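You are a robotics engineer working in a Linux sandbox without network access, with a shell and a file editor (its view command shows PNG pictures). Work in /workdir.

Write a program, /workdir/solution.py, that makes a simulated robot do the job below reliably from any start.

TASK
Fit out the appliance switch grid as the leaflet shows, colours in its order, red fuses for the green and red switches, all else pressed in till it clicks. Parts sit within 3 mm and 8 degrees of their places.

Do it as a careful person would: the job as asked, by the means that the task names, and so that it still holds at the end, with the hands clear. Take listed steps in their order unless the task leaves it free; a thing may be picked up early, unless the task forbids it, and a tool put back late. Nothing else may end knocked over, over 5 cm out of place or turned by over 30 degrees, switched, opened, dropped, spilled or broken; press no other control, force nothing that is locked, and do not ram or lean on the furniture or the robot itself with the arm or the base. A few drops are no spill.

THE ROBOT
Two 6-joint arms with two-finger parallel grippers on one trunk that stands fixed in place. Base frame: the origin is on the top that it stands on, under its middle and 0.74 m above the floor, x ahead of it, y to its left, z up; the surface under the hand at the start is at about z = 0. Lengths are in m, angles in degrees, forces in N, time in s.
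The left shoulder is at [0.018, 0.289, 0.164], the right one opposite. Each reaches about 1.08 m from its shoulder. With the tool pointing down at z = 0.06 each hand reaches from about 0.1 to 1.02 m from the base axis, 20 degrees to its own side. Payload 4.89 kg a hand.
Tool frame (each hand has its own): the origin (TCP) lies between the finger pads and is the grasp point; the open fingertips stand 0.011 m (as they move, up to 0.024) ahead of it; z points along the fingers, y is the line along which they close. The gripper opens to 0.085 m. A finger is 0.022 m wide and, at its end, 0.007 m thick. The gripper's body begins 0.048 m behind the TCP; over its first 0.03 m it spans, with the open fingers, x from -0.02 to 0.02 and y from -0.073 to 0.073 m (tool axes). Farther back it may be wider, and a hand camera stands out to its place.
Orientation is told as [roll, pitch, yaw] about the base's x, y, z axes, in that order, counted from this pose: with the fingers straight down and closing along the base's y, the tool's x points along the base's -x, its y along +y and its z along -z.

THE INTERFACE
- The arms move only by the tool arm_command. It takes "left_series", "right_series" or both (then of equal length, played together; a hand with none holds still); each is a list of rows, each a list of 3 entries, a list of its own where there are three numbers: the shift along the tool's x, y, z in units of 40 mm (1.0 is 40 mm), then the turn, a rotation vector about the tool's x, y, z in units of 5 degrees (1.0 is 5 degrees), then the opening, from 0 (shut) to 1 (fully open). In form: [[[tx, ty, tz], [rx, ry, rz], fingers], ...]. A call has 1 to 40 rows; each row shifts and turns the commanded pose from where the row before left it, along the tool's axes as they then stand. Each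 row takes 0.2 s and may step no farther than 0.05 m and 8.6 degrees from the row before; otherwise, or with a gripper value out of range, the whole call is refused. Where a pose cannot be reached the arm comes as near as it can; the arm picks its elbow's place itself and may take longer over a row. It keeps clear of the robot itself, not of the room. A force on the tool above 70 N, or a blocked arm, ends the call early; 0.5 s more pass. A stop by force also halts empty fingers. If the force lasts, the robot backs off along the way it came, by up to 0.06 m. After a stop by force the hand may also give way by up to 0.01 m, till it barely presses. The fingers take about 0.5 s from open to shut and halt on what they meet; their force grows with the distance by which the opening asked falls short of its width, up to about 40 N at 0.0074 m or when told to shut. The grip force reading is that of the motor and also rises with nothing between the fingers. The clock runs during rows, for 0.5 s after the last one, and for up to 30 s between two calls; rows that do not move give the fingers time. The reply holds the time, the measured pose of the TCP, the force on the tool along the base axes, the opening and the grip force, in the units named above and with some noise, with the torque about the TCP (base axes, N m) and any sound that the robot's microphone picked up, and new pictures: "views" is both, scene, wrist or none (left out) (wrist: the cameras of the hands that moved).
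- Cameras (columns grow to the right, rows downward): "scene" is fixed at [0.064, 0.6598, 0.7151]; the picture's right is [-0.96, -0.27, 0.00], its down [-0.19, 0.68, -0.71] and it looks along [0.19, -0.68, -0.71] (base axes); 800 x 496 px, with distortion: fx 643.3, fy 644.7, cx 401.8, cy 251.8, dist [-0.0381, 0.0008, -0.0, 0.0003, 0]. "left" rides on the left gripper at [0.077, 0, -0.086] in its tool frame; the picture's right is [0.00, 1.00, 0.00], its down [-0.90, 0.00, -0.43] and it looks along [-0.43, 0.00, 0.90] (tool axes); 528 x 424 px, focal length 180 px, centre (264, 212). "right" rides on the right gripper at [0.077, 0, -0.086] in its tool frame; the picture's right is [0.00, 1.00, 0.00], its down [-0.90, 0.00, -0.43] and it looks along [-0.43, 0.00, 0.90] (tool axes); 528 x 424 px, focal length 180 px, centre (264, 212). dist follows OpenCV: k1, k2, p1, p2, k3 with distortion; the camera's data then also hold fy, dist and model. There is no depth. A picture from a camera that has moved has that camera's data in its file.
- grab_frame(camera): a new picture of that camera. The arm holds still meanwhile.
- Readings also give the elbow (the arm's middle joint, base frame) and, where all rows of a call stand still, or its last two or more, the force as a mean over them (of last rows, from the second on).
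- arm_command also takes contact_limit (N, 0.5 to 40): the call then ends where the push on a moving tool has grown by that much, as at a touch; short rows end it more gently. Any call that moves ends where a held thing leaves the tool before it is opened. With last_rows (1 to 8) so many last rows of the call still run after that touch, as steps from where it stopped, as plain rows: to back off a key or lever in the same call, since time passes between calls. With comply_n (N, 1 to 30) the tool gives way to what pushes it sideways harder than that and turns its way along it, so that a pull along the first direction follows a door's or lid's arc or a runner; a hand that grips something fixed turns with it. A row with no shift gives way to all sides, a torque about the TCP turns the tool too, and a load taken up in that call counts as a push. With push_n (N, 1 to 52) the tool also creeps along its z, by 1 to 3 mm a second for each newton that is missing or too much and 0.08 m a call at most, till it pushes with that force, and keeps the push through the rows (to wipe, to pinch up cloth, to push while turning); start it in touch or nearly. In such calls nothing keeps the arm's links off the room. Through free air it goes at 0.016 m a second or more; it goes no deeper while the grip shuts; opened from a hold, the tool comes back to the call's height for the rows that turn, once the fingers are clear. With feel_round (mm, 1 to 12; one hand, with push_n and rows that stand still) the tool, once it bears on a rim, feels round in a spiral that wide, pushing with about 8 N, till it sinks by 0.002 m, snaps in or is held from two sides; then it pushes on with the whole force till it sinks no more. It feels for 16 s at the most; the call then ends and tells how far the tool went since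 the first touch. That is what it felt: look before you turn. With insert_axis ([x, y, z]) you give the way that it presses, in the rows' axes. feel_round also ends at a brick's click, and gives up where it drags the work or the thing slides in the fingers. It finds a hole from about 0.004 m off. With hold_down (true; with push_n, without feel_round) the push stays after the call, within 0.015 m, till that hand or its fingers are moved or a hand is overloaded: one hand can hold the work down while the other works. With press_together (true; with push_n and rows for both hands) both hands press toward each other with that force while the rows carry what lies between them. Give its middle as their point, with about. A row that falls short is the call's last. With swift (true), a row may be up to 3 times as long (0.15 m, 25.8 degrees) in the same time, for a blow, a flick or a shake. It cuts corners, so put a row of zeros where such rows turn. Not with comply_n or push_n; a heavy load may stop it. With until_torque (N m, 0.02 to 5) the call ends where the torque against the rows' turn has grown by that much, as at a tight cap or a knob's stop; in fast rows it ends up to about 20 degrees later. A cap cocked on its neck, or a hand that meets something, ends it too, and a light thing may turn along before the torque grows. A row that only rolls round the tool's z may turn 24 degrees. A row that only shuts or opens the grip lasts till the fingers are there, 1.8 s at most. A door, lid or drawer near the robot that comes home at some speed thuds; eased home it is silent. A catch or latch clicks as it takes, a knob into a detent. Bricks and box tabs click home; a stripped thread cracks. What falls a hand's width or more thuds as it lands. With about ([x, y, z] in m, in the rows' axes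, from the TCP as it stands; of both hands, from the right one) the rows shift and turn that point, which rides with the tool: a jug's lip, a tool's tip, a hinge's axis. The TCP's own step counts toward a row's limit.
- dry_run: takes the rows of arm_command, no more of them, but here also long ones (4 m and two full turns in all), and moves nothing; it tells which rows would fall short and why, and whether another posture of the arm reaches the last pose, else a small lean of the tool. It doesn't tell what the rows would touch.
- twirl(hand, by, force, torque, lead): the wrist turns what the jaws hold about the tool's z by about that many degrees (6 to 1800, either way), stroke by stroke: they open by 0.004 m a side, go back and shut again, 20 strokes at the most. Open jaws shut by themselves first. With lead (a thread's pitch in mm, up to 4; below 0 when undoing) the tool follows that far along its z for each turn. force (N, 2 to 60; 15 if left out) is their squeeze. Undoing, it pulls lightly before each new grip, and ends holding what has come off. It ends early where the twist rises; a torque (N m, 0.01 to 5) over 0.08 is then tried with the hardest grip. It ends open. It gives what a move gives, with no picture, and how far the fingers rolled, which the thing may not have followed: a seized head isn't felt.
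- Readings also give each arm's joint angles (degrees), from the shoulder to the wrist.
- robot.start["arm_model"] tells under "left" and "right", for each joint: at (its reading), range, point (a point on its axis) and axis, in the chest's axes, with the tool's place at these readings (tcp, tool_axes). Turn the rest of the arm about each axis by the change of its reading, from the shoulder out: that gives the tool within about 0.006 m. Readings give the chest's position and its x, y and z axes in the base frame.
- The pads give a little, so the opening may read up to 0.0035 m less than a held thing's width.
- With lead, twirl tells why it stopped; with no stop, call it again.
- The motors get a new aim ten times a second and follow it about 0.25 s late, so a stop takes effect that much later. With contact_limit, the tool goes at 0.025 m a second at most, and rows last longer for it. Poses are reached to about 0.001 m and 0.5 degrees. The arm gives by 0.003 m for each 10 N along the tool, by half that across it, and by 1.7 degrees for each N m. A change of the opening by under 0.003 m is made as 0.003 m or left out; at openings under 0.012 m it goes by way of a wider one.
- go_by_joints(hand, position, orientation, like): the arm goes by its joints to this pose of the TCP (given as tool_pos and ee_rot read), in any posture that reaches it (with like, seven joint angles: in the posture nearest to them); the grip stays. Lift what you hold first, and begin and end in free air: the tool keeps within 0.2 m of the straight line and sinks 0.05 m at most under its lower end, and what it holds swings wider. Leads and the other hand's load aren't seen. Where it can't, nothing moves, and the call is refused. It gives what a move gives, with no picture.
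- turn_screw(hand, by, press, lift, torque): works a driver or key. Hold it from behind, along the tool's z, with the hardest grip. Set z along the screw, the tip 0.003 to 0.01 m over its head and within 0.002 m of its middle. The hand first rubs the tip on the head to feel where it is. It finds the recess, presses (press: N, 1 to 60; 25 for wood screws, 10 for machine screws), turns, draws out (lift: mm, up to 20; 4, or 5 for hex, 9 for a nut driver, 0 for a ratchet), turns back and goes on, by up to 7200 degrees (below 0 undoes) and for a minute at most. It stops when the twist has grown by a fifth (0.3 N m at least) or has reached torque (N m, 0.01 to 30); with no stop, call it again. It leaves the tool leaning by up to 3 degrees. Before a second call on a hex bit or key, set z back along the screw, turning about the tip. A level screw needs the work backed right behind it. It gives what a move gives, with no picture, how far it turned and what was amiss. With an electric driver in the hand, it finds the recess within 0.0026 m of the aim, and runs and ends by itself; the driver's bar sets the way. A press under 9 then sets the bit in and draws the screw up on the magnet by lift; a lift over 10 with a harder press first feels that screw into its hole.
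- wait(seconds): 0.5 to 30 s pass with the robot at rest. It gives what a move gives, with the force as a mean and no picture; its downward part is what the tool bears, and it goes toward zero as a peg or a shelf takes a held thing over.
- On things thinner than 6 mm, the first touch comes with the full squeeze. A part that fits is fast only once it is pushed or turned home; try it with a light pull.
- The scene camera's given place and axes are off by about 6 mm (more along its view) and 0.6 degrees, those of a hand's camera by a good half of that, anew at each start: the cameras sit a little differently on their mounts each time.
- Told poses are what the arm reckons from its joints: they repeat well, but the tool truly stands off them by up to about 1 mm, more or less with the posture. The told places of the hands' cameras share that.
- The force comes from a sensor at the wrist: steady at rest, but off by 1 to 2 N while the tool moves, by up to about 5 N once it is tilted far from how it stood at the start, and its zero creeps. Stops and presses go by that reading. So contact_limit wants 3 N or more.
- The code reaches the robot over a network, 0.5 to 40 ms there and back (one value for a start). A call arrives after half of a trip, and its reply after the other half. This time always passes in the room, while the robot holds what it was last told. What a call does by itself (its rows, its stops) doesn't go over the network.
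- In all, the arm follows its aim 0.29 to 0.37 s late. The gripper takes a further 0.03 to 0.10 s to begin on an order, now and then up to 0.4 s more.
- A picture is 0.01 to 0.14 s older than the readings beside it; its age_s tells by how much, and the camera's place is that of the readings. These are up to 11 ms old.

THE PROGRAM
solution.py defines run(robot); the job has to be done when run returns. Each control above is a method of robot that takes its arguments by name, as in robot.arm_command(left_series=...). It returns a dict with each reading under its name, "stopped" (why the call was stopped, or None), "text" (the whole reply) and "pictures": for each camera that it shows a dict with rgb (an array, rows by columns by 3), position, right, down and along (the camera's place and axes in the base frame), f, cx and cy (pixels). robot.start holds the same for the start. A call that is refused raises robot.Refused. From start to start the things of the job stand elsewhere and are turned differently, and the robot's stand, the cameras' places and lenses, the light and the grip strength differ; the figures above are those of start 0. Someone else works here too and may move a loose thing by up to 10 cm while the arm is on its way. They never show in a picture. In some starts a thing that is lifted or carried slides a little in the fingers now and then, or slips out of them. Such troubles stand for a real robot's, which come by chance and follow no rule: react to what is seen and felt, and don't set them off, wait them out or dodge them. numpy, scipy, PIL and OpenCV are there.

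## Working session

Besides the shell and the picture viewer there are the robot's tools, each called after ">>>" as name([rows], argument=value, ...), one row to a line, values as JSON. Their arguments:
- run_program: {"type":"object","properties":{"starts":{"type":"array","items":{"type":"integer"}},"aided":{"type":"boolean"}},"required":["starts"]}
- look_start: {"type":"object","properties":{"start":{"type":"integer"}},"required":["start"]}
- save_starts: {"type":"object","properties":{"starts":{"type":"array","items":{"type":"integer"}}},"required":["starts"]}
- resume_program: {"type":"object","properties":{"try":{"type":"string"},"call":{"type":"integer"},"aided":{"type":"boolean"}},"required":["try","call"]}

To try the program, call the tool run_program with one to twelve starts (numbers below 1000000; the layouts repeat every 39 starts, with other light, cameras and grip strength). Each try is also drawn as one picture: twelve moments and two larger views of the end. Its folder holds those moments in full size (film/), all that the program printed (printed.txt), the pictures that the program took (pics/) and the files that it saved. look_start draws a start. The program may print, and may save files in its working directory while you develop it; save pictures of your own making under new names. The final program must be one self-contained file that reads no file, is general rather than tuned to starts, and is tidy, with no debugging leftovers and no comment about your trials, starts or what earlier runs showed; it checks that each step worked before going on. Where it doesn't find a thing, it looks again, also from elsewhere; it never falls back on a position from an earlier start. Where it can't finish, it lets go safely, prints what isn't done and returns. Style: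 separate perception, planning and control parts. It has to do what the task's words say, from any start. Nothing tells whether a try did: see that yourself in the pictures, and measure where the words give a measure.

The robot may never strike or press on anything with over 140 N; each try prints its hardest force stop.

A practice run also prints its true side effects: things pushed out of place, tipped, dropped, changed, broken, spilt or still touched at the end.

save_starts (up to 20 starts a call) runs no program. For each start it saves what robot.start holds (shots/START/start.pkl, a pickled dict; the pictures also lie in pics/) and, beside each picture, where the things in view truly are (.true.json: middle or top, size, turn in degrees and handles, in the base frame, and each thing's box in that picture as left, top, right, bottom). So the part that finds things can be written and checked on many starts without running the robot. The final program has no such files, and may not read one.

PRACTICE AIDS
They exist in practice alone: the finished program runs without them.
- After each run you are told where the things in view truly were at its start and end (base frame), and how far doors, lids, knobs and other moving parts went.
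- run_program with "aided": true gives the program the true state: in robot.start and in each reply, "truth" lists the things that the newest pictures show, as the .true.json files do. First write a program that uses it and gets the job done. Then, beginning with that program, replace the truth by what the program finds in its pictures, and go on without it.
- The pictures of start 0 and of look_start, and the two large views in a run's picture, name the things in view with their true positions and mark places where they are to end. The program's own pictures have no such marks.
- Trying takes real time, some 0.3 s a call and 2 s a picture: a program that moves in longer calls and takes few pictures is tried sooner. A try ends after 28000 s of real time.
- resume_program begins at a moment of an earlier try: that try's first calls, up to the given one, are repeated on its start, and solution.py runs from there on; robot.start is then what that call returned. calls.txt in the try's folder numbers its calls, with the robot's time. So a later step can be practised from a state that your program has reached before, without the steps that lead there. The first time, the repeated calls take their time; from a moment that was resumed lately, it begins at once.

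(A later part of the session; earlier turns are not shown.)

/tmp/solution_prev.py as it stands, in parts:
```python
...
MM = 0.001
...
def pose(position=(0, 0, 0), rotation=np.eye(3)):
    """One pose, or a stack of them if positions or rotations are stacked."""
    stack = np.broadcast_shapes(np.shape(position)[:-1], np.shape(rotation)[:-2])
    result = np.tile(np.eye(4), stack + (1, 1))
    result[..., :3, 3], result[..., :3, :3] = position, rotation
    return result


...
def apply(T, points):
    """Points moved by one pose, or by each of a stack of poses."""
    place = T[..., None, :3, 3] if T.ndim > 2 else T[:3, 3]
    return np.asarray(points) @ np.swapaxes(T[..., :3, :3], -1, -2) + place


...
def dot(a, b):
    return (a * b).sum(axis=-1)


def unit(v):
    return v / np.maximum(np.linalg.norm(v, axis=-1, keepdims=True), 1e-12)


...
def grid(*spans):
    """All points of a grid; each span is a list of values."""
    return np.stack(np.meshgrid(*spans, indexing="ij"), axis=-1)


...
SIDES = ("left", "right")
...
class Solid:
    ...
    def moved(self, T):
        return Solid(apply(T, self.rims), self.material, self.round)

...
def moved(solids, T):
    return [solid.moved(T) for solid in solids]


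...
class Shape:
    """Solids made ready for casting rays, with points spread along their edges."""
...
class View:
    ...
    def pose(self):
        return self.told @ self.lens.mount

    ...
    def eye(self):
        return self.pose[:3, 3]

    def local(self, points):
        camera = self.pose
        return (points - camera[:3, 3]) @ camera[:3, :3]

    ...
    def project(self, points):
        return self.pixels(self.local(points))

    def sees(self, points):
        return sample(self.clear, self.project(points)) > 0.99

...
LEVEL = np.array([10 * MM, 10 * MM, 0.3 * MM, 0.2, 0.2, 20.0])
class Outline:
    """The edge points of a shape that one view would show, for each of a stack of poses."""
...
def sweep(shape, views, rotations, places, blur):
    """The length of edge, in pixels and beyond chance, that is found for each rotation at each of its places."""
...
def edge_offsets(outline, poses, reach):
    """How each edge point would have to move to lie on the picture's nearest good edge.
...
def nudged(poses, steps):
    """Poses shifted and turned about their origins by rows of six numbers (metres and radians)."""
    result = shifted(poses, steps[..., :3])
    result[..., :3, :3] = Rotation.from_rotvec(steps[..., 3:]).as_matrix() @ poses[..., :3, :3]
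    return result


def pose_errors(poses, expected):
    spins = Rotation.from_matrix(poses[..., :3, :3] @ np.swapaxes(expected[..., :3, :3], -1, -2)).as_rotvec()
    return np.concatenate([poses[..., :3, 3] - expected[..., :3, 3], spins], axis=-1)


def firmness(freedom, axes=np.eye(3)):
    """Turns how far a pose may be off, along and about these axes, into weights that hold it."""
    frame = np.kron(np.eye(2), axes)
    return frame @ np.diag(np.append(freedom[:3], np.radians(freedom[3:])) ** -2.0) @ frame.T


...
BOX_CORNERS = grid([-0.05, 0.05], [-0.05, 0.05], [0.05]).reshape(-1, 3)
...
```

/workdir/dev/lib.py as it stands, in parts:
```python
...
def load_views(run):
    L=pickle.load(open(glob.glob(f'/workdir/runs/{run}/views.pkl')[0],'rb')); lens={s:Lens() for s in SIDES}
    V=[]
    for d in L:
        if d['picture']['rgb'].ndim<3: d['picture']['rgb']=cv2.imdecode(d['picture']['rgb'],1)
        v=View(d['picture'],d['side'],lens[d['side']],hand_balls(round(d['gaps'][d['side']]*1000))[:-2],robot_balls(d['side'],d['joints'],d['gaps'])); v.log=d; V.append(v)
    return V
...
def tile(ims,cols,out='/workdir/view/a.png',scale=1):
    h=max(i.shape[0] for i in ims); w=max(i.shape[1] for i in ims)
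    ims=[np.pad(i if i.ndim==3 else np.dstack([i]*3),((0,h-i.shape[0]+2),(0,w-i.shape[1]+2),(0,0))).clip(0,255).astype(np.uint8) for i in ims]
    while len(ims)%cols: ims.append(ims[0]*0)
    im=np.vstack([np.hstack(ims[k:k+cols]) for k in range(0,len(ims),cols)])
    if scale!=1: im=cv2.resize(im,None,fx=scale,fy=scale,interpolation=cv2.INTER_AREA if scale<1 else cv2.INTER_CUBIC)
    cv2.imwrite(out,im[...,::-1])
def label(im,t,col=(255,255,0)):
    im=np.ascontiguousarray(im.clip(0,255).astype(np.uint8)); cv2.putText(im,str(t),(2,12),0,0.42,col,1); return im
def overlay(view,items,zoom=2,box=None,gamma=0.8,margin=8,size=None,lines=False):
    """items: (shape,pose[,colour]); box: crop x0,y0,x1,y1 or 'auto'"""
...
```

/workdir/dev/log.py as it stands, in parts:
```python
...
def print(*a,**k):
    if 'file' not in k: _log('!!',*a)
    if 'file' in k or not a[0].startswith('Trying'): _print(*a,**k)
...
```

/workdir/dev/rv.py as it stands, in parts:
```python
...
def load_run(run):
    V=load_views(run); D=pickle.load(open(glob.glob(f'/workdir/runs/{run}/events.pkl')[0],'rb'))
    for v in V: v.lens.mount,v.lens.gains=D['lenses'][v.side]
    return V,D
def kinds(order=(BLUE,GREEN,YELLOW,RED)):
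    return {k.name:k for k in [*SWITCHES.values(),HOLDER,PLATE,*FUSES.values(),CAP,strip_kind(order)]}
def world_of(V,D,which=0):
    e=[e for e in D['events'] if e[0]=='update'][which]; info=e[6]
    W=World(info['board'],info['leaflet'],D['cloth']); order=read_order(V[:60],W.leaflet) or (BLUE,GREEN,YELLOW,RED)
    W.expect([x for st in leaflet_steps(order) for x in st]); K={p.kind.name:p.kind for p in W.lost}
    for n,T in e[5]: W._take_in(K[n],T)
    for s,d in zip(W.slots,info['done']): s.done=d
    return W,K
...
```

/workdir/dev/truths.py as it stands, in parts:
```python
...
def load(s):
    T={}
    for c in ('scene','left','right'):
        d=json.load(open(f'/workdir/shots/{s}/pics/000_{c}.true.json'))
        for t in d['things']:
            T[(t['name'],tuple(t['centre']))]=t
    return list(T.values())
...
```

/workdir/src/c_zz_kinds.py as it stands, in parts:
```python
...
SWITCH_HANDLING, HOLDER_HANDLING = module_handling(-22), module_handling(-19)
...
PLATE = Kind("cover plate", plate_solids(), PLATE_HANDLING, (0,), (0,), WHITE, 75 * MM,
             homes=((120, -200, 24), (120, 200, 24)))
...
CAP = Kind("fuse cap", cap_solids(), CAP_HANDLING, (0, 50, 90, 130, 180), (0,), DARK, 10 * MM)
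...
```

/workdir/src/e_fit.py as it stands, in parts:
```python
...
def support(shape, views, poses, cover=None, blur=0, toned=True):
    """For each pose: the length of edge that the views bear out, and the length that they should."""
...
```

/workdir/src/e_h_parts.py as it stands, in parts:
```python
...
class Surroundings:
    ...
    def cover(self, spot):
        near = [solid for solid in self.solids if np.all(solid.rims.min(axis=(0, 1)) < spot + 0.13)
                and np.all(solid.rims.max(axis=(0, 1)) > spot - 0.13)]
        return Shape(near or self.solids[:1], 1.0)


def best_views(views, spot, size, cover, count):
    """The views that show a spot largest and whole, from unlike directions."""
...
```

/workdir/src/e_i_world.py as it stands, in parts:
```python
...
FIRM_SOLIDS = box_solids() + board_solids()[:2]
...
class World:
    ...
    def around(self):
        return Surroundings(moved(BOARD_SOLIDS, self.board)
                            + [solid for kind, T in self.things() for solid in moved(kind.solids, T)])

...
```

View /workdir/runs/023_start182/film.png

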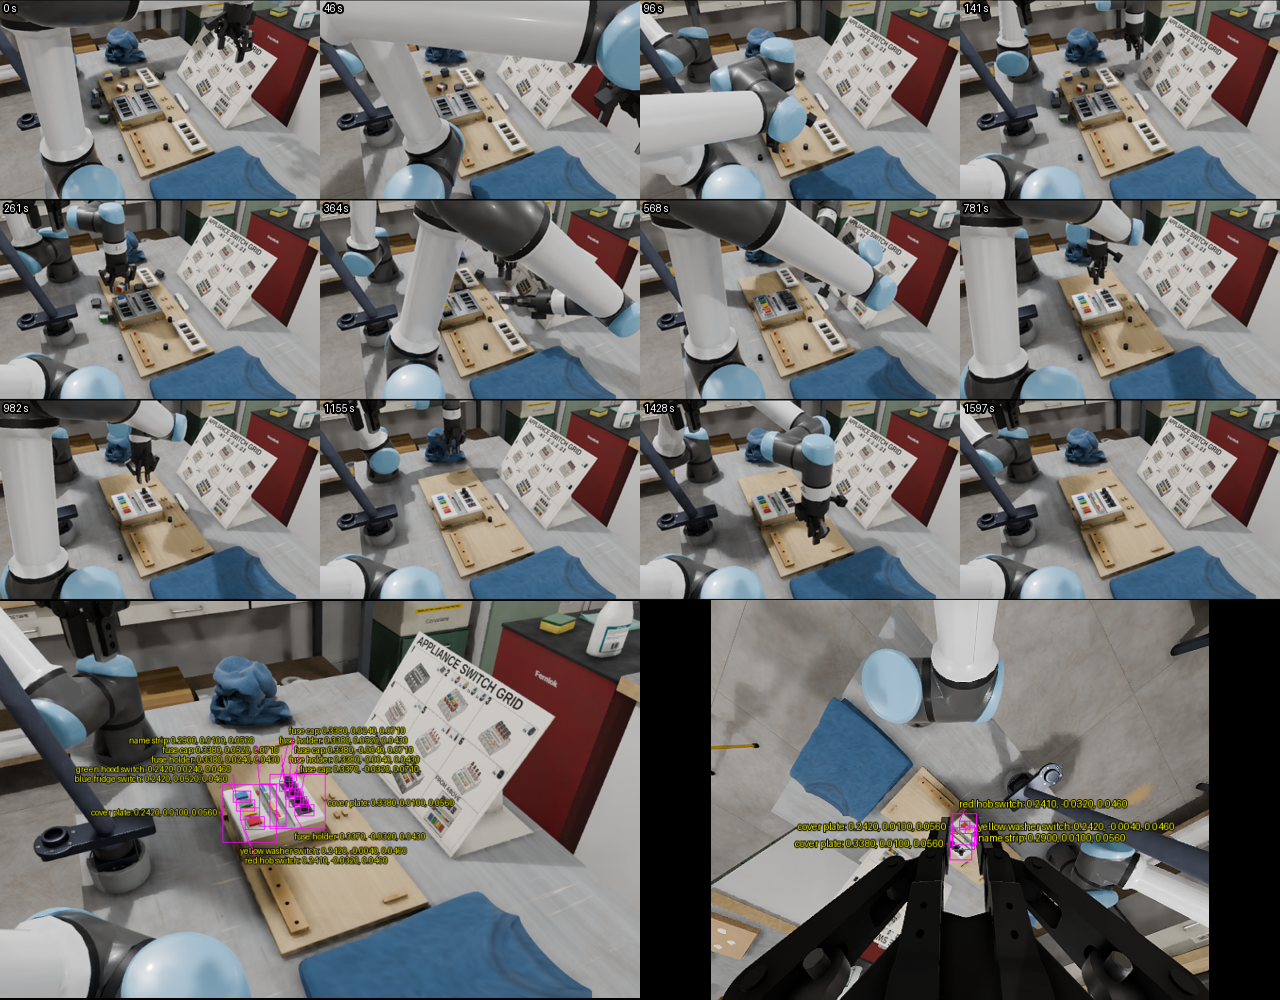

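```bash
cd /workdir && show(){ echo "== $1 $2"; sed -n "$2p" runs/023_start$1/log.txt | grep -v 'text: stopped in row.*touch' | cut -c1-165; }; show 182 204,216; show 182 290,312; show 179 1,11; show 187 283,289
```

```text
== 182 204,216
[381 722s 1160r p115] PICK red fuse left at 240.0 -115.0 29.7 135.5 -118.5 0.0 w 6.3 open 20.3 merit 53 tilt 0
[384 729s 1166r p116]   confirm red fuse 0.42 d 0.3 -0.1 0.0 0.0 -0.0 -0.0
[386 734s 1169r p116]   feel left -0.5 0.3 -0.2 0.1 0.1 0.1 F -0 -1 1
[387 735s 1172r p116]   shut 0.0 F -0 1 7
[389 738s 1177r p116] !! Trying again: the fingers did not get the red fuse
[397 753s 1193r p119]   board d 0.0 0.6 0.7 0.2 0.3 0.1
[421 794s 1232r p130]    credit red fuse 0.41>0.33 240.0 -113.5 24.4 0.0 -0.0 -0.3
[421 794s 1232r p130] update 11 views [ 0.11 -0.25] [0.37 0.01] 1s lost [] new [('red fuse', '240.0 -113.5 24.4 0.0 -0.0 -0.3')]
[421 794s 1234r p130] PICK brown fuse left at 240.3 -197.7 24.4 -0.0 0.0 1.6 w 6.3 open 20.3 merit 53 tilt 0
[424 800s 1239r p131]   confirm brown fuse 0.10 d -1.3 1.0 -0.0 0.0 -0.0 0.0
[426 804s 1243r p131]   feel left 0.5 -0.3 -0.5 -0.2 -0.0 0.2 F -0 0 1
[427 806s 1245r p131]   shut 6.5 F -1 -1 1
[428 808s 1249r p132] INSERT brown fuse left 48.0 -14.0 63.5  grasp 0.4 0.0 28.5 90.0 155.9 0.0
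== 182 290,312
[527 1056s 1673r p158] PICK fuse cap right at 245.5 298.8 8.0 67.6 70.1 -67.3 w 15.8 open 29.8 merit 32 tilt 0
[530 1086s 1697r p159]   confirm fuse cap 0.16 d 0.1 -1.1 -0.0 0.0 0.0 -0.1
[530 1086s 1697r p159] !! Trying again: the fuse cap is not where it was
[536 1097s 1708r p162]   board d 0.3 0.3 0.7 0.2 0.1 0.0
[560 1146s 1753r p173]    credit fuse cap 0.26>0.21 244.7 299.9 8.8 69.2 68.9 -68.1
[560 1146s 1761r p173] update 11 views [0.12 0.17] [0.38 0.43] 9s lost ['fuse cap'] new []
[624 1259s 1861r p204]    credit fuse cap 0.29>0.23 245.7 298.1 3.2 55.8 55.5 -75.2
[624 1259s 1863r p204]    credit fuse cap 0.28>0.00 337.2 53.1 71.5 -0.0 0.0 143.1
[624 1259s 1864r p204]    credit fuse cap 0.42>0.21 384.5 -90.6 20.7 0.0 -0.0 -24.1
[624 1259s 1866r p204]    credit fuse cap 0.31>0.12 228.2 103.0 20.7 -0.0 0.0 60.8
[624 1259s 1876r p204]    credit fuse cap 0.30>0.19 186.6 -39.3 3.1 -126.1 -0.1 126.1
[624 1259s 1878r p204]    credit fuse cap 0.28>0.26 183.8 -137.0 4.0 -133.4 10.6 108.4
[624 1259s 1883r p204]    credit fuse cap 0.26>0.00 337.2 26.0 74.6 0.0 -0.0 -97.3
[624 1259s 1883r p204] update 31 views [ 0.1  -0.38] [0.57 0.4 ] 24s lost ['fuse cap', 'fuse cap'] new []
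[723 1450s 2072r p250]    credit fuse cap 0.28>0.22 243.7 297.6 8.6 60.9 61.0 -73.7
[723 1450s 2073r p250]    credit fuse cap 0.30>0.30 452.4 -275.4 3.1 -126.4 -4.1 126.5
[723 1450s 2075r p250]    credit fuse cap 0.30>0.00 337.4 53.4 71.9 0.0 0.0 -96.6
[723 1450s 2076r p250]    credit fuse cap 0.30>0.00 337.4 53.4 71.9 0.0 0.0 -75.0
[723 1450s 2078r p250]    credit fuse cap 0.41>0.41 385.8 -91.1 20.7 0.0 -0.0 61.9
[723 1450s 2078r p250]    credit fuse cap 0.40>0.40 227.0 104.9 20.7 -0.0 -0.0 -62.3
[723 1450s 2078r p250] update 46 views [ 0.03 -0.53] [0.65 0.55] 10s lost [] new [('fuse cap', '385.8 -91.1 20.7 0.0 -0.0 61.9'), ('fuse cap', '227.0 104.9 20.7 -0.0
[723 1450s 2081r p250] PICK fuse cap left at 385.8 -91.1 20.7 0.0 -0.0 61.9 w 15.8 open 29.8 merit 53 tilt 0
[726 1470s 2095r p251]   confirm fuse cap 0.60 d -0.1 -0.4 -0.0 -0.0 0.0 0.1
== 179 1,11
[92 159s 356r p43] update 32 views [ 0.1  -0.38] [0.55 0.4 ] 157s lost [] new []
[92 159s 357r p43] PICK blue switch right at 240.5 161.9 25.6 -45.7 92.6 -96.7 w 32.0 open 46.0 merit 38 tilt 3
[97 199s 387r p44]   confirm blue switch 0.66 d 0.4 -0.1 -0.0 0.0 0.1 -0.3
[99 204s 392r p44]   feel left -0.3 0.0 -0.0 -0.0 0.3 -0.2 F 0 -0 0
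[100 205s 393r p44]   shut 0.0 F 0 -0 0
[102 208s 395r p44] !! Trying again: the fingers did not get the blue switch
[110 223s 412r p47]   board d -0.1 0.1 0.3 -0.1 -0.1 -0.1
[133 258s 455r p57]    credit blue switch 0.58>0.58 258.5 233.2 25.3 79.2 42.1 44.3
[133 258s 455r p57] update 10 views [0.11 0.03] [0.37 0.29] 5s lost [] new [('blue switch', '258.5 233.2 25.3 79.2 42.1 44.3')]
[133 258s 456r p57] PICK green switch right at 146.8 38.5 12.9 -82.2 35.5 -36.9 w 32.0 open 46.0 merit 38 tilt 2
[136 270s 465r p58]   confirm green switch 0.64 d 0.6 0.4 0.0 0.1 -0.0 -0.1
== 187 283,289
[500 968s 1496r p148] PICK fuse cap left at 190.6 -216.6 8.0 0.9 90.0 -2.3 w 15.8 open 29.8 merit 32 tilt 1
[503 974s 1501r p149]   confirm fuse cap 0.48 d 0.3 -0.4 -0.0 -0.0 0.0 -0.3
[505 979s 1504r p149]   feel left -0.6 -0.3 -0.3 -0.2 0.1 0.1 F -0 -0 -0
[506 980s 1506r p149]   shut 16.0 F 0 -0 -0
[507 982s 1509r p150]   fit_held fuse cap 0.31 d -0.1 -0.5 0.0 -0.0 -178.5 23.5
[507 982s 1509r p150] HANDOVER from left
[507 982s 1509r p150] !! Trying again: the other hand cannot take the fuse cap
```

```bash
cd /workdir/dev && cat > t43.py <<'E'
from rv import *
run=sys.argv[1]; V,D=load_run(run); K=kinds()
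for e in D['events']:
    if e[0]=='first' and any(w in e[1] for w in sys.argv[2:]): print(e[1],f'{e[4]:.2f}',np.round(e[3][:3,3]*1000,1),round(e[3][2,2],2))
e=[e for e in D['events'] if e[0]=='update'][0]
print([(n,np.round(T[:3,3]*1000).tolist()) for n,T in e[5] if any(w in n for w in sys.argv[2:])], e[2][0],e[2][-1])
E
python t43.py 023_start182 cap 'd fuse' 'n fuse'; head -1 ../runs/023_start182/log.txt | cut -c1-200
```

```text
brown fuse 0.00 [ 239.3 -114.1   24.4] 1.0
brown fuse 0.31 [ 239.2 -156.1   24.4] 1.0
red fuse 0.17 [ 239.3 -114.1   24.4] 1.0
red fuse 0.00 [ 238.9 -198.1   24.4] 1.0
red fuse 0.29 [ 238.8 -240.1   24.4] 1.0
brown fuse 0.00 [ 239.3 -114.1   24.4] 1.0
brown fuse 0.39 [ 238.9 -198.1   24.4] 1.0
red fuse 0.17 [ 239.3 -114.1   24.4] 1.0
fuse cap 0.58 [ 165.4 -180.     8.7] -1.0
fuse cap 0.43 [ 315.2 -206.6   20.7] 1.0
fuse cap 0.33 [384.7 -92.1  20.7] 1.0
fuse cap 0.33 [227.7 103.9  20.7] 1.0
fuse cap 0.34 [ 453.9 -277.5    8. ] -0.0
fuse cap 0.58 [ 165.4 -180.     8.7] -1.0
fuse cap 0.58 [ 165.5 -180.1    8.7] -1.0
fuse cap 0.41 [245.5 298.8   8. ] 0.0
fuse cap 0.27 [ 237.2 -291.    10.3] 0.52
fuse cap 0.59 [ 165.4 -180.     8.7] -1.0
fuse cap 0.31 [374.4 308.2   8. ] 0.0
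fuse cap 0.58 [ 165.5 -180.1    8.7] -1.0
red fuse 0.42 [ 239.5 -115.    29.7] -1.0
[('brown fuse', [239.0, -156.0, 24.0]), ('red fuse', [239.0, -240.0, 24.0]), ('brown fuse', [239.0, -198.0, 24.0]), ('fuse cap', [165.0, -180.0, 9.0]), ('fuse cap', [315.0, -207.0, 21.0]), ('fuse cap', [246.0, 299.0, 8.0]), ('fuse cap', [454.0, -277.0, 8.0]), ('red fuse', [240.0, -115.0, 30.0])] 12 46
[98 167s 361r p46] update 35 views [ 0.1  -0.38] [0.57 0.4 ] 173s lost [] new []
```

```bash
cd /workdir/dev && cat > t44.py <<'E'
from rv import *
run='023_start182'; V,D=load_run(run); W,K=world_of(V,D); W.loose=[p for p in W.loose if p.kind is not CAP]
F=[e for e in D['events'] if e[0]=='first' and e[1]=='fuse cap']; ims=[]; around=W.around()
for e in (F[2],F[3],F[4],F[7]):
    T=e[3]; cover=around.cover(T[:3,3]); vs=best_views(V[12:47],T[:3,3],.7*CAP.radius,cover,6)
    for v in vs:
        f,d=support(CAP.shape,[v],T[None],cover)
        ims.append(label(overlay(v,[(CAP.shape,T)],box='auto',size=170,margin=14),f'{f[0]:.0f}/{d[0]:.0f}'))
tile(ims,6)
E
python t44.py; sed -n '/^def support/,/^def [a-z_]*(/p' ../src/e_fit.py; sed -n 1,119p ../src/d_view.py
```

```text
def support(shape, views, poses, cover=None, blur=0, toned=True):
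    """For each pose: the length of edge that the views bear out, and the length that they should."""
    found, due = np.zeros((2, len(poses)))
    for view in views:
        outline = Outline(shape, view, poses, cover)
        points, steps, aside = outline.placed(poses)
        weights = outline.weights * view.sees(points)
        response = edge_response(view, view.local(points), steps @ view.pose[:3, :3], blur)
        beside = points[:, None] + np.array([[-2.2], [2.2]]) * aside[:, None]
        colours = view.colours(beside)
        contrast = np.linalg.norm(colours[:, 0] - colours[:, 1], axis=1) / (colours.mean(axis=(1, 2)) + 20)
        needed = np.where(outline.materials[:, 0] == outline.materials[:, 1], 0.04, 0.2)
        tone = np.sqrt(likeness(colours, outline.materials).prod(axis=1)) * np.minimum(contrast / needed, 1)
        if cover is not None:
            behind = cover.surfaces[cover.cast(view.eye[None], beside.reshape(-1, 3) - view.eye)[1]]
            weights *= np.where(behind[::2] == behind[1::2], 1, 0.2)
        found += outline.totals(weights * tone ** toned * np.clip(1.4 * response, 0, 1))
        due += outline.totals(weights)
    return found, due


def calibrate(shape, views, start):
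# ----------------------------------------------------------------------------
# Perception: pictures
# ----------------------------------------------------------------------------

# Per material, the usual range of: log of the grey level, log of red over green, log of blue over green.
TONES = np.array([ranges for _, ranges in sorted({
    GROUND: ((0, 6), (-9, 9), (-9, 9)),
    DARK: ((0, 4.3), (-0.07, 0.1), (-0.1, 0.1)),
    HOLE: ((0, 4.0), (-0.15, 0.15), (-0.15, 0.15)),
    WHITE: ((4.95, 6), (-0.04, 0.04), (-0.06, 0.04)),
    METAL: ((4.4, 6), (-0.06, 0.2), (-0.3, 0.08)),
    WOOD: ((0, 6), (0.03, 0.25), (-0.45, -0.08)),
    BRASS: ((0, 6), (0, 0.4), (-1.5, 0)),
    SLEEVE: ((0, 5), (0.25, 2), (-0.9, 0)),
    BROWN: ((0, 4.6), (0.3, 0.72), (-0.9, -0.35)),
    BLUE: ((0, 6), (-1.4, -0.25), (0.2, 0.7)),
    GREEN: ((0, 6), (-0.9, -0.2), (-0.7, -0.12)),
    YELLOW: ((4.2, 6), (0.1, 0.3), (-3, -0.6)),
    RED: ((0, 6), (0.85, 2), (-0.85, 0))}.items())], np.float32)
TONE_SLACK = np.float32([0.45, 0.1, 0.12])


@dataclass
class Lens:
    """What has been learnt about one hand camera."""
    mount: np.ndarray = field(default_factory=lambda: np.eye(4))
    gains: np.ndarray = field(default_factory=lambda: np.ones(3))


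def sample(image, pixels):
    """Bilinear values of an image at pixel positions of any shape; zero outside."""
    flat = np.float32(pixels.reshape(-1, 2))
    padded = np.concatenate([flat, np.zeros((1024 - len(flat) % 1024, 2), np.float32)]).reshape(-1, 1024, 2)
    values = cv2.remap(image, padded, None, cv2.INTER_LINEAR, borderMode=cv2.BORDER_CONSTANT)
    return values.reshape(-1, *image.shape[2:])[:len(flat)].reshape(pixels.shape[:-1] + image.shape[2:])


def blurred(image, sigma):
    return cv2.GaussianBlur(image, (0, 0), sigma)


def likeness(colours, materials):
    """From 0 to 1, how well white-balanced colours go with these materials."""
    red, green, blue = np.moveaxis(np.log(colours + 8), -1, 0)
    tones = np.stack([(red + green + blue) / 3, red - green, blue - green], axis=-1)
    excess = (tones - np.clip(tones, TONES[materials, :, 0], TONES[materials, :, 1])) / TONE_SLACK
    return 1 / (1 + dot(excess, excess))


class View:
    def __init__(self, picture, side, lens, hand, robot):
        """hand: balls of the camera's own hand, in the tool's frame; robot: all other balls."""
        axes = np.column_stack([picture[key] for key in ("right", "down", "along")])
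        self.told = pose(picture["position"], Rotation.from_matrix(axes).as_matrix())
        self.tool = self.told @ inverse(CAMERA_MOUNT)
        self.rgb, self.side, self.lens = picture["rgb"], side, lens
        self.focal, self.centre = picture["f"], np.float32([picture["cx"], picture["cy"]]) - 0.5
        self.clear = self._unhidden(np.vstack([placed(self.tool, hand), robot]))

    def _unhidden(self, balls):
        """1 where these balls do not hide the scene."""
        height, width = self.rgb.shape[:2]
        flat = (np.mgrid[0.5:width:2, 0.5:height:2].T - self.centre) / self.focal
        rays = np.float32(unit(np.dstack([flat, np.ones(flat.shape[:2])])))
        centres, radii = self.local(balls[:, :3]), balls[:, 3]
        ahead = (centres[:, 2] > -radii / 2) & (np.linalg.norm(centres, axis=1) > radii)
        cones = centres[ahead] / np.sqrt(dot(centres, centres)[ahead] - radii[ahead] ** 2)[:, None]
        shown = np.uint8([(row @ np.float32(cones.T)).max(axis=-1, initial=0) < 1 for row in rays])
        mask = cv2.resize(shown, (width, height), interpolation=cv2.INTER_NEAREST)
        return cv2.erode(mask, np.ones((7, 7)), borderType=cv2.BORDER_CONSTANT, borderValue=0)

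    @property
    def pose(self):
        return self.told @ self.lens.mount

    @property
    def eye(self):
        return self.pose[:3, 3]

    def local(self, points):
        camera = self.pose
        return (points - camera[:3, 3]) @ camera[:3, :3]

    def pixels(self, local):
        return local[..., :2] / np.maximum(local[..., 2:], 1e-4) * self.focal + self.centre

    def project(self, points):
        return self.pixels(self.local(points))

    def sees(self, points):
        return sample(self.clear, self.project(points)) > 0

    def colours(self, points):
        return sample(colour_layer(self), self.project(points))

    def bared(self):
        """The same view with nothing masked, for looking at what fingers hold."""
        twin = copy.copy(self)
        twin.clear = self._unhidden(np.zeros((0, 4)))
        return twin


@functools.lru_cache(maxsize=20)
def colour_layer(view):
    return blurred(np.float32(view.rgb * view.lens.gains), 0.6)


@functools.lru_cache(maxsize=30)
def edge_layer(view, blur):
    """Edges of any contrast at about unit strength, as the cosine and sine of twice their direction."""
    if blur:
        return blurred(edge_layer(view, 0), blur) * math.hypot(1, 1.3 * blur)
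    colour = colour_layer(view)
    level = blurred(colour.mean(axis=2), 1.5)[..., None] + 25
    across, down = (cv2.Scharr(colour, -1, *order, scale=1 / 32) / level for order in ((1, 0), (0, 1)))
    energy = (across ** 2 + down ** 2).mean(axis=2)
    floor = 0.012 ** 2 + 4 * np.median(energy)
    directions = np.dstack([(down ** 2 - across ** 2).mean(axis=2), -2 * (across * down).mean(axis=2)])
    return np.float32(directions * (view.clear / (cv2.dilate(energy, np.ones((3, 3))) + floor))[..., None])
```

View /workdir/view/a.png

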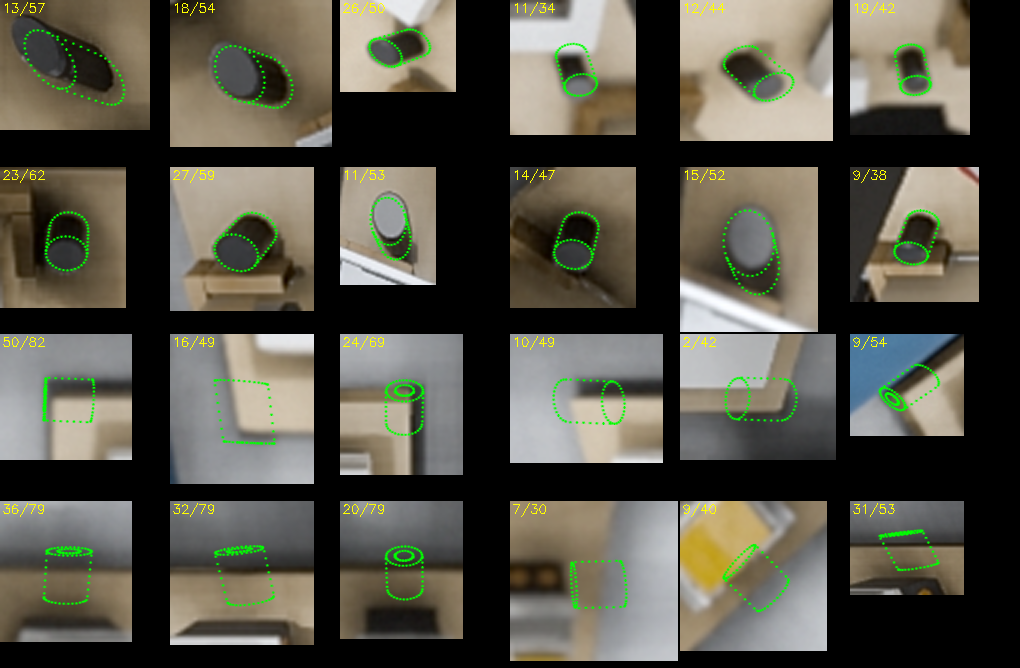

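```bash
cd /workdir/dev && sed -n '1,/^def support/p' ../src/e_fit.py | sed -n '20,200p' | head -135; sed -n '/^def calibrate/,$p' ../src/e_fit.py; python - <<'E'
import pickle,glob,numpy as np
from scipy.spatial.transform import Rotation
for d in sorted(glob.glob('/workdir/runs/02[23]_*')):
    D=pickle.load(open(d+'/events.pkl','rb')); R=pickle.load(open(d+'/views.pkl','rb'))
    print(d[-8:],[ (np.round(m[:3,3]*1000,1).tolist(),np.round(Rotation.from_matrix(m[:3,:3]).as_rotvec(degrees=True),2).tolist()) for m,g in D['lenses'].values()],{(v['side'][0],round(v['picture']['f'],1)) for v in R}, 'dist' in R[0]['picture'])
E
```

```text
        rays = points - origins
        ranges = np.linalg.norm(rays, axis=1)
        aside = np.cross(rays, steps)
        lengths = np.linalg.norm(aside, axis=1) / ranges ** 2 * view.focal
        aside = unit(aside) * (0.6 * ranges / view.focal)[:, None]
        sides = np.column_stack([shape.cast(origins, rays + sign * aside)[1] for sign in (-1, 1)])
        keep = shape.surfaces[sides[:, 0]] != shape.surfaces[sides[:, 1]]
        keep[keep] = (1 - shape.cast(origins[keep], rays[keep])[0]) * ranges[keep] < 0.4 * MM
        self.which, self.points, self.steps, self.aside = which[keep], points[keep], steps[keep], aside[keep]
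        self.materials = shape.materials[sides[keep]]
        self.weights = lengths[keep] * np.where(self.materials[:, 0] == self.materials[:, 1], 0.5, 1.0)
        self.sums = csr_matrix((np.ones(keep.sum(), np.float32), (self.which, np.arange(keep.sum()))),
                               shape=(len(poses), keep.sum()))
        if cover is not None:
            rays = self.placed(poses)[0] - view.eye
            self.weights *= (1 - cover.cast(view.eye[None], rays)[0]) * ranges[keep] < 1.5 * MM

    def placed(self, poses):
        """Points, steps along the edges and steps across them, in the base frame."""
        own = poses[self.which]
        turned = np.stack([self.points, self.steps, self.aside], axis=1) @ own[:, :3, :3].transpose(0, 2, 1)
        return turned[:, 0] + own[:, :3, 3], turned[:, 1], turned[:, 2]

    def totals(self, values):
        """Sums of per-point values for each pose."""
        return (self.sums @ values.reshape(len(values), math.prod(values.shape[1:]))).reshape(-1, *values.shape[1:])


def edge_response(view, points, steps, blur):
    """How strongly the view shows edges at these points, running along these steps (camera's frame)."""
    pixels = view.pixels(points)
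    dx, dy = (steps[..., axis] * points[..., 2] - steps[..., 2] * points[..., axis] for axis in (0, 1))
    edges = sample(edge_layer(view, blur), pixels)
    return (edges[..., 0] * (dx * dx - dy * dy) + edges[..., 1] * 2 * dx * dy) / (dx * dx + dy * dy + 1e-20)


def sweep(shape, views, rotations, places, blur):
    """The length of edge, in pixels and beyond chance, that is found for each rotation at each of its places."""
    places = np.broadcast_to(places, (len(rotations), *places.shape[-2:]))
    poses, scores = pose(places.mean(axis=1), rotations), np.zeros(places.shape[:2])
    for view in views:
        outline = Outline(shape, view, poses)
        points, steps, _ = outline.placed(poses)
        points, steps = np.float32(view.local(points)), np.float32(steps @ view.pose[:3, :3])
        offsets = np.float32((places - poses[:, None, :3, 3]) @ view.pose[:3, :3])
        batch = 1 + 60000 // (len(points) + 1)
        for some in (slice(first, first + batch) for first in range(0, places.shape[1], batch)):
            response = edge_response(view, points[:, None] + offsets[outline.which, some], steps[:, None], blur)
            scores[:, some] += outline.totals((np.clip(response, 0, 1) - CHANCE) * outline.weights[:, None])
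    return scores


def edge_offsets(outline, poses, reach):
    """How each edge point would have to move to lie on the picture's nearest good edge.

    Returns the points, the way across the edge in pixels per metre, the offsets in pixels and their weights."""
    view = outline.view
    points, _, aside = outline.placed(poses)
    pixels = view.project(points)
    way = view.project(points + aside) - pixels
    spots = pixels[:, None] + PROFILE[:, None] * unit(way)[:, None]
    colours = sample(colour_layer(view), spots)
    slopes = np.linalg.norm(colours[:, 2:] - colours[:, :-2], axis=-1)
    before, here, after = slopes[:, :-2], slopes[:, 1:-1], slopes[:, 2:]
    contrast = (here / (colours[:, 2:-2].sum(axis=-1) + 75)) ** 2
    offsets = PROFILE[2:-2] + 0.5 * (before - after) / np.minimum(before - 2 * here + after, -1e-6)
    clear = sample(view.clear, spots[:, 2:-2])
    merit = (here >= before) * (here > after) * clear * contrast / (contrast + 0.04 ** 2)
    merit = merit * np.exp(-0.5 * (offsets / reach) ** 2)
    rows, best = np.arange(len(points)), merit.argmax(axis=1)
    scale = np.linalg.norm(way, axis=1) / dot(aside, aside)
    return points, aside * scale[:, None], offsets[rows, best].clip(-6, 6), merit[rows, best] * outline.weights


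def nudged(poses, steps):
    """Poses shifted and turned about their origins by rows of six numbers (metres and radians)."""
    result = shifted(poses, steps[..., :3])
    result[..., :3, :3] = Rotation.from_rotvec(steps[..., 3:]).as_matrix() @ poses[..., :3, :3]
    return result


def pose_errors(poses, expected):
    spins = Rotation.from_matrix(poses[..., :3, :3] @ np.swapaxes(expected[..., :3, :3], -1, -2)).as_rotvec()
    return np.concatenate([poses[..., :3, 3] - expected[..., :3, 3], spins], axis=-1)


def firmness(freedom, axes=np.eye(3)):
    """Turns how far a pose may be off, along and about these axes, into weights that hold it."""
    frame = np.kron(np.eye(2), axes)
    return frame @ np.diag(np.append(freedom[:3], np.radians(freedom[3:])) ** -2.0) @ frame.T


def refine(shape, views, poses, hold, reaches=(3, 2, 1.4, 1, 0.8), cover=None, expected=None):
    """Draws a stack of poses onto the edges in the views, against weights that hold them where expected."""
    expected = poses if expected is None else expected
    for stage, reach in enumerate(reaches):
        if stage % 2 == 0:
            outlines = [Outline(shape, view, poses, cover) for view in views]
        for _ in range(2):
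            normal, right = hold + np.zeros((len(poses), 6, 6)), -pose_errors(poses, expected) @ hold
            for outline in outlines:
                points, way, offsets, weights = edge_offsets(outline, poses, reach)
                rows = np.hstack([way, np.cross(points - poses[outline.which, :3, 3], way)])
                weighted = rows * (weights / 10)[:, None]
                normal += outline.totals(weighted[:, :, None] * rows[:, None])
                right += outline.totals(weighted * offsets[:, None])
            poses = nudged(poses, np.linalg.solve(normal, right[..., None])[..., 0])
    return poses


def support(shape, views, poses, cover=None, blur=0, toned=True):
def calibrate(shape, views, start):
    """Fits a level shape together with how the cameras truly sit on the hands. Returns its pose."""
    lenses = {view.side: view.lens for view in views}
    slots = {side: 6 + 6 * index + np.arange(6) for index, side in enumerate(lenses)}
    holds = [firmness(LEVEL)] + [firmness(np.array([3 * MM] * 3 + [0.5] * 3))] * len(lenses)
    wobble = firmness(np.array([0.4 * MM] * 3 + [0.1] * 3))
    T = start
    outlines = [Outline(shape, view, T[None]) for view in views]
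    shifts = grid(*[np.arange(-15, 16, 1.5) * MM] * 2, [0.0]).reshape(-1, 3)
    for reach in (None, 2.5, 2, 2, 1.5, 1.5, 1, 1, 1, 0.8, 0.8):
        errors = [pose_errors(T, start)] + [pose_errors(lens.mount, np.eye(4)) for lens in lenses.values()]
        normal = block_diag(*holds)
        right = -normal @ np.concatenate(errors)
        for view, outline in zip(views, outlines):
            points, way, offsets, weights = edge_offsets(outline, T[None], reach or 5)
            if reach is None:
                offsets = way @ shifts[sweep(shape, [view], [T[:3, :3]], T[:3, 3] + shifts, 1.0).argmax()]
            rows = np.zeros((len(points), len(right)))
            rows[:, :6] = np.hstack([way, np.cross(points - T[:3, 3], way)])
            own = -np.hstack([way @ view.told[:3, :3], np.cross(points - view.eye, way) @ view.told[:3, :3]])
            rows[:, slots[view.side]] = own
            # Each picture's own small error of place limits how much it can tell.
            weighted = rows * (weights / 10)[:, None]
            shared = np.linalg.solve(wobble + own.T @ weighted[:, slots[view.side]], own.T @ weighted)
            weighted -= weighted[:, slots[view.side]] @ shared
            normal += weighted.T @ rows
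            right += weighted.T @ offsets
        step = np.linalg.solve(normal, right)
        T = nudged(T, step[:6])
        for side, lens in lenses.items():
            lens.mount = nudged(lens.mount, step[slots[side]])
    return T
start157 [([0.9, 2.2, -2.4], [0.34, 0.0, -0.15]), ([1.0, 2.3, 1.9], [-0.27, 0.12, -0.17])] {('r', 180.2), ('l', 180.2)} False
start164 [([-0.6, -1.9, 1.4], [0.16, 0.12, -0.06]), ([4.9, 0.3, 2.4], [-0.0, -0.4, 0.01])] {('r', 180.2), ('l', 180.2)} False
start177 [([-0.7, -2.2, -1.0], [0.48, 0.13, -0.12]), ([-1.0, -0.5, 3.7], [-0.09, -0.05, -0.22])] {('r', 180.2), ('l', 180.2)} False
start184 [([-0.6, -1.1, -5.1], [-0.03, 0.06, -0.1]), ([2.3, 1.9, -7.7], [0.12, -0.21, -0.41])] {('r', 180.2), ('l', 180.2)} False
start190 [([-0.3, 1.9, -4.9], [-0.21, -0.06, -0.21]), ([2.1, 1.6, -6.1], [0.12, -0.21, -0.4])] {('r', 180.2), ('l', 180.2)} False
start192 [([1.1, 0.3, -0.6], [0.1, -0.12, 0.07]), ([2.8, -0.8, 2.7], [-0.09, -0.22, -0.22])] {('r', 180.2), ('l', 180.2)} False
start157 [([0.9, 2.0, -2.4], [0.3, 0.01, -0.12]), ([1.0, 2.1, 1.8], [-0.31, 0.12, -0.14])] {('r', 180.2), ('l', 180.2)} False
start174 [([2.1, -0.9, -6.7], [-0.04, 0.12, -0.26]), ([-1.2, 1.8, -6.3], [-0.22, -0.29, -0.24])] {('r', 180.2), ('l', 180.2)} False
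start179 [([2.3, 1.0, -5.8], [-0.41, 0.2, -0.55]), ([0.5, -0.5, 1.3], [0.02, 0.35, -0.45])] {('r', 180.2), ('l', 180.2)} False
start182 [([0.3, 0.1, 5.4], [-0.1, -0.31, 0.65]), ([-2.4, 1.4, -3.4], [0.13, -0.22, -0.19])] {('r', 180.2), ('l', 180.2)} False
start187 [([1.7, 2.0, -1.9], [0.35, 0.25, -0.21]), ([0.8, 1.0, -9.6], [0.03, 0.01, 0.42])] {('r', 180.2), ('l', 180.2)} False
start189 [([4.1, -0.5, 6.3], [-0.02, -0.28, 0.19]), ([0.5, -0.2, -7.1], [0.31, 0.54, -0.4])] {('r', 180.2), ('l', 180.2)} False
```

```bash
cd /workdir/dev && cat > t45.py <<'E'
from rv import *
run=sys.argv[1]; V,D=load_run(run); W,K=world_of(V,D); e=[e for e in D['events'] if e[0]=='update'][0]
raw=pickle.load(open(f'/workdir/runs/{run}/views.pkl','rb'))
# joint fit of a focal scale and k1 against all known things, per camera
solids=moved(FIRM_SOLIDS,W.board)+[s for p in W.loose if p.kind is PLATE or p.kind.handling is SWITCH_HANDLING for s in moved(p.kind.solids,p.pose)]
shape=Shape(solids,4*MM); I=np.eye(4)[None]
for side in SIDES:
    out=[]
    for i in e[2]:
        v=V[i]
        if v.side!=side: continue
        o=Outline(shape,v,I); pts,way,off,w=edge_offsets(o,I,2.0)
        if w.sum()<150: continue
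        px=v.project(pts); nrm=unit(v.project(pts+unit(way)*1e-4)-px); r=px-v.centre
        A=np.column_stack([nrm,dot(nrm,r)/200,dot(nrm,r)*dot(r,r)/200**3]); out.append((A,off,w,i))
        x=np.linalg.lstsq(A[:,:2]*np.sqrt(w)[:,None],off*np.sqrt(w),rcond=None)[0]
        print(side[0],i,np.round(x,1),end=' ')
    A,off,w=(np.concatenate([o[k] for o in out]) for k in range(3))
    x=np.linalg.lstsq(A*np.sqrt(w)[:,None],off*np.sqrt(w),rcond=None)[0]
    print('\n',side,'shift,scale,cubic',np.round(x,2),'rms',np.sqrt(np.average(off**2,weights=w)).round(2),np.sqrt(np.average((off-A@x)**2,weights=w)).round(2))
print(raw[20]['picture'].keys())
E
python t45.py 023_start182; python t45.py 023_start187 | grep shift;  python t45.py 022_start184 | grep shift
```

```text
l 29 [0.2 0.1] l 30 [-0.3 -0.1] l 31 [-0.4 -0.3] l 32 [-0.5  0.2] l 33 [-0.2  0.3] l 34 [-0.   0.3] l 35 [-0.3 -0.3] l 36 [0.3 0.3] l 37 [ 0.5 -0.3] l 38 [ 0.1 -0.5] l 39 [-0.1  0.3] l 40 [ 0.6 -1.3] l 41 [0.2 0.3] l 42 [-1.  -1.3] l 43 [-0.5  0.6] l 44 [1.2 0.7] l 45 [-0.6 -0.9] l 46 [-0.2 -0.4] 
 left shift,scale,cubic [ 0.01 -0.05  0.47 -0.12] rms 0.98 0.96
r 12 [-0.8  1.9] r 13 [1.  0.5] r 14 [ 0.1 -0.1] r 15 [0.2 0.1] r 16 [-0.2  0. ] r 17 [-0.4 -0.2] r 18 [-0.5 -0.3] r 19 [ 1.  -0.4] r 20 [-0.1 -0.6] r 21 [-0.7 -0.4] r 22 [-0.7 -0.8] r 23 [ 0.  -0.1] r 24 [-0.3 -0.1] r 25 [-0.5  0.2] r 26 [-0.5  0. ] r 27 [ 0.1 -0.1] r 28 [-0.5  0.2] 
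 right shift,scale,cubic [-0.11 -0.15 -0.46  0.04] rms 0.99 0.96
dict_keys(['position', 'right', 'down', 'along', 'f', 'cx', 'cy', 'age_s', 'rgb'])
 left shift,scale,cubic [ 0.02 -0.03  0.07 -0.03] rms 0.78 0.77
 right shift,scale,cubic [ 0.07  0.07 -1.15  0.33] rms 1.06 0.97
 left shift,scale,cubic [-0.05 -0.1   0.26 -0.11] rms 0.76 0.75
 right shift,scale,cubic [-0.01 -0.02  0.1  -0.07] rms 0.8 0.8
```

```bash
cd /workdir/dev && cat > t46.py <<'E'
from rv import *
def calib(shape,views,start,free_f,reaches=(None,2.5,2,2,1.5,1.5,1,1,1,.8,.8),zs=3):
    lenses={v.side:v.lens for v in views}; slots={s:6+7*i+np.arange(7) for i,s in enumerate(lenses)}; sc={s:0.0 for s in lenses}
    holds=[firmness(LEVEL)]+[block_diag(firmness(np.array([3*MM,3*MM,zs*MM]+[.5]*3)),[[free_f**-2]])]*len(lenses)
    wobble=firmness(np.array([.4*MM]*3+[.1]*3)); T=start; f0=views[0].focal
    outlines=[Outline(shape,v,T[None]) for v in views]; shifts=grid(*[np.arange(-15,16,1.5)*MM]*2,[0.0]).reshape(-1,3)
    for reach in reaches:
        errors=[pose_errors(T,start)]+[np.append(pose_errors(l.mount,np.eye(4)),sc[s]) for s,l in lenses.items()]
        normal=block_diag(*holds); right=-normal@np.concatenate(errors); rs=[]
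        for v,o in zip(views,outlines):
            points,way,offsets,weights=edge_offsets(o,T[None],reach or 5)
            if reach is None: offsets=way@shifts[sweep(shape,[v],[T[:3,:3]],T[:3,3]+shifts,1.0).argmax()]
            rows=np.zeros((len(points),len(right))); rows[:,:6]=np.hstack([way,np.cross(points-T[:3,3],way)])
            own=-np.hstack([way@v.told[:3,:3],np.cross(points-v.eye,way)@v.told[:3,:3]])
            loc=v.local(points); rows[:,slots[v.side]]=np.column_stack([own,dot((way@v.pose[:3,:3])[:,:2],loc[:,:2])])
            weighted=rows*(weights/10)[:,None]; s6=slots[v.side][:6]
            shared=np.linalg.solve(wobble+own.T@weighted[:,s6],own.T@weighted); weighted-=weighted[:,s6]@shared
            normal+=weighted.T@rows; right+=weighted.T@offsets; rs.append(weights.sum())
        step=np.linalg.solve(normal,right); T=nudged(T,step[:6])
        for s,l in lenses.items(): l.mount=nudged(l.mount,step[slots[s][:6]]); sc[s]+=step[slots[s][6]]
        for v in views: v.focal=f0*(1+sc[v.side])
    for v in views: v.focal=f0
    return T,sc,sum(rs),np.sqrt(np.diag(np.linalg.inv(normal)))
for run in sys.argv[1:]:
    V,D=load_run(run); W,K=world_of(V,D); e=[e for e in D['events'] if e[0]=='update'][0]; V=V[:e[2][-1]+1]
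    box=[v for v in V if v.sees(apply(W.board,BOX_CORNERS)).sum()>=3 and np.linalg.norm(v.eye-W.board[:3,3])<.45]
    L={v.side:v.lens for v in V}; shape=Shape(FIRM_SOLIDS,5*MM)
    for name,ff,zs,re in (('now',1e-6,3,None),('z6',1e-6,7,(None,None,2.5,2,2,1.5,1.5,1.5,1.5,1,1,1,1,1,1,.8,.8)),('focal',.02,7,(None,None,2.5,2,2,1.5,1.5,1.5,1.5,1,1,1,1,1,1,.8,.8))):
        for l in L.values(): l.mount=np.eye(4)
        T,sc,w,sd=calib(shape,box,W.board,ff,zs=zs,**({'reaches':re} if re else {}))
        print(run[-8:],name,len(box),f'w {w:.0f}',np.round(T[:3,3]*1000,1),[(s[0],np.round(l.mount[:3,3]*1000,1).tolist(),round(sc[s]*100,2)) for s,l in L.items()],'sd z',np.round(sd[[8,15]]*1000,1),np.round(sd[[12,19]]*100,2),flush=True)
E
(python t46.py 023_start182 023_start187 > /tmp/a.txt 2>&1 & python t46.py 022_start184 023_start174 > /tmp/b.txt 2>&1; wait); sed 's/np.float64//g' /tmp/a.txt /tmp/b.txt
```

```text
start182 now 15 w 23705 [290.   10.6   0. ] [('l', [-1.3, -0.1, 5.5], (0.0)), ('r', [-2.4, 1.4, -3.5], (-0.0))] sd z [0.3 0.3] [0. 0.]
start182 z6 15 w 25268 [290.   10.3   0. ] [('l', [-0.5, -0.9, 6.6], (-0.0)), ('r', [-2.5, 1.5, -3.5], (-0.0))] sd z [0.3 0.3] [0. 0.]
start182 focal 15 w 25218 [290.   10.3   0. ] [('l', [-0.5, -0.8, 7.2], (-0.3)), ('r', [-2.5, 1.6, -3.2], (-0.19))] sd z [0.7 0.8] [0.3  0.34]
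start187 now 16 w 24081 [290.5  10.   -0.1] [('l', [1.7, 2.2, -1.9], (-0.0)), ('r', [-0.2, 1.1, -8.2], (-0.0))] sd z [0.3 0.4] [0. 0.]
start187 z6 16 w 27344 [290.2  10.4  -0. ] [('l', [1.8, 2.2, -1.9], (-0.0)), ('r', [1.0, 0.7, -11.8], (-0.0))] sd z [0.3 0.3] [0. 0.]
start187 focal 16 w 25072 [290.3  10.2  -0. ] [('l', [1.7, 2.1, -1.7], (-0.14)), ('r', [-1.4, 0.4, -18.8], (4.57))] sd z [0.7 0.8] [0.31 0.35]
start184 now 16 w 28997 [290.4   9.6  -0.1] [('r', [2.2, 1.9, -7.7], (-0.0)), ('l', [-0.6, -1.1, -5.1], (-0.0))] sd z [0.3 0.3] [0. 0.]
start184 z6 16 w 29006 [290.4   9.6  -0. ] [('r', [2.3, 1.9, -7.9], (-0.0)), ('l', [-0.7, -1.1, -5.2], (-0.0))] sd z [0.3 0.3] [0. 0.]
start184 focal 16 w 28921 [290.3   9.6  -0. ] [('r', [2.3, 2.0, -6.5], (-0.67)), ('l', [-0.7, -1.0, -4.6], (-0.29))] sd z [0.7 0.7] [0.31 0.32]
start174 now 13 w 27050 [290.1  58.8  -0.1] [('r', [-1.1, 1.9, -6.3], (-0.0)), ('l', [2.1, -0.9, -6.7], (-0.0))] sd z [0.3 0.3] [0. 0.]
start174 z6 13 w 27066 [290.1  58.9  -0. ] [('r', [-0.7, 2.0, -6.4], (-0.0)), ('l', [2.1, -0.8, -6.8], (-0.0))] sd z [0.3 0.3] [0. 0.]
start174 focal 13 w 27114 [290.1  58.9  -0. ] [('r', [-0.7, 2.3, -4.6], (-0.89)), ('l', [2.2, -0.8, -5.7], (-0.55))] sd z [0.7 0.7] [0.33 0.31]
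```

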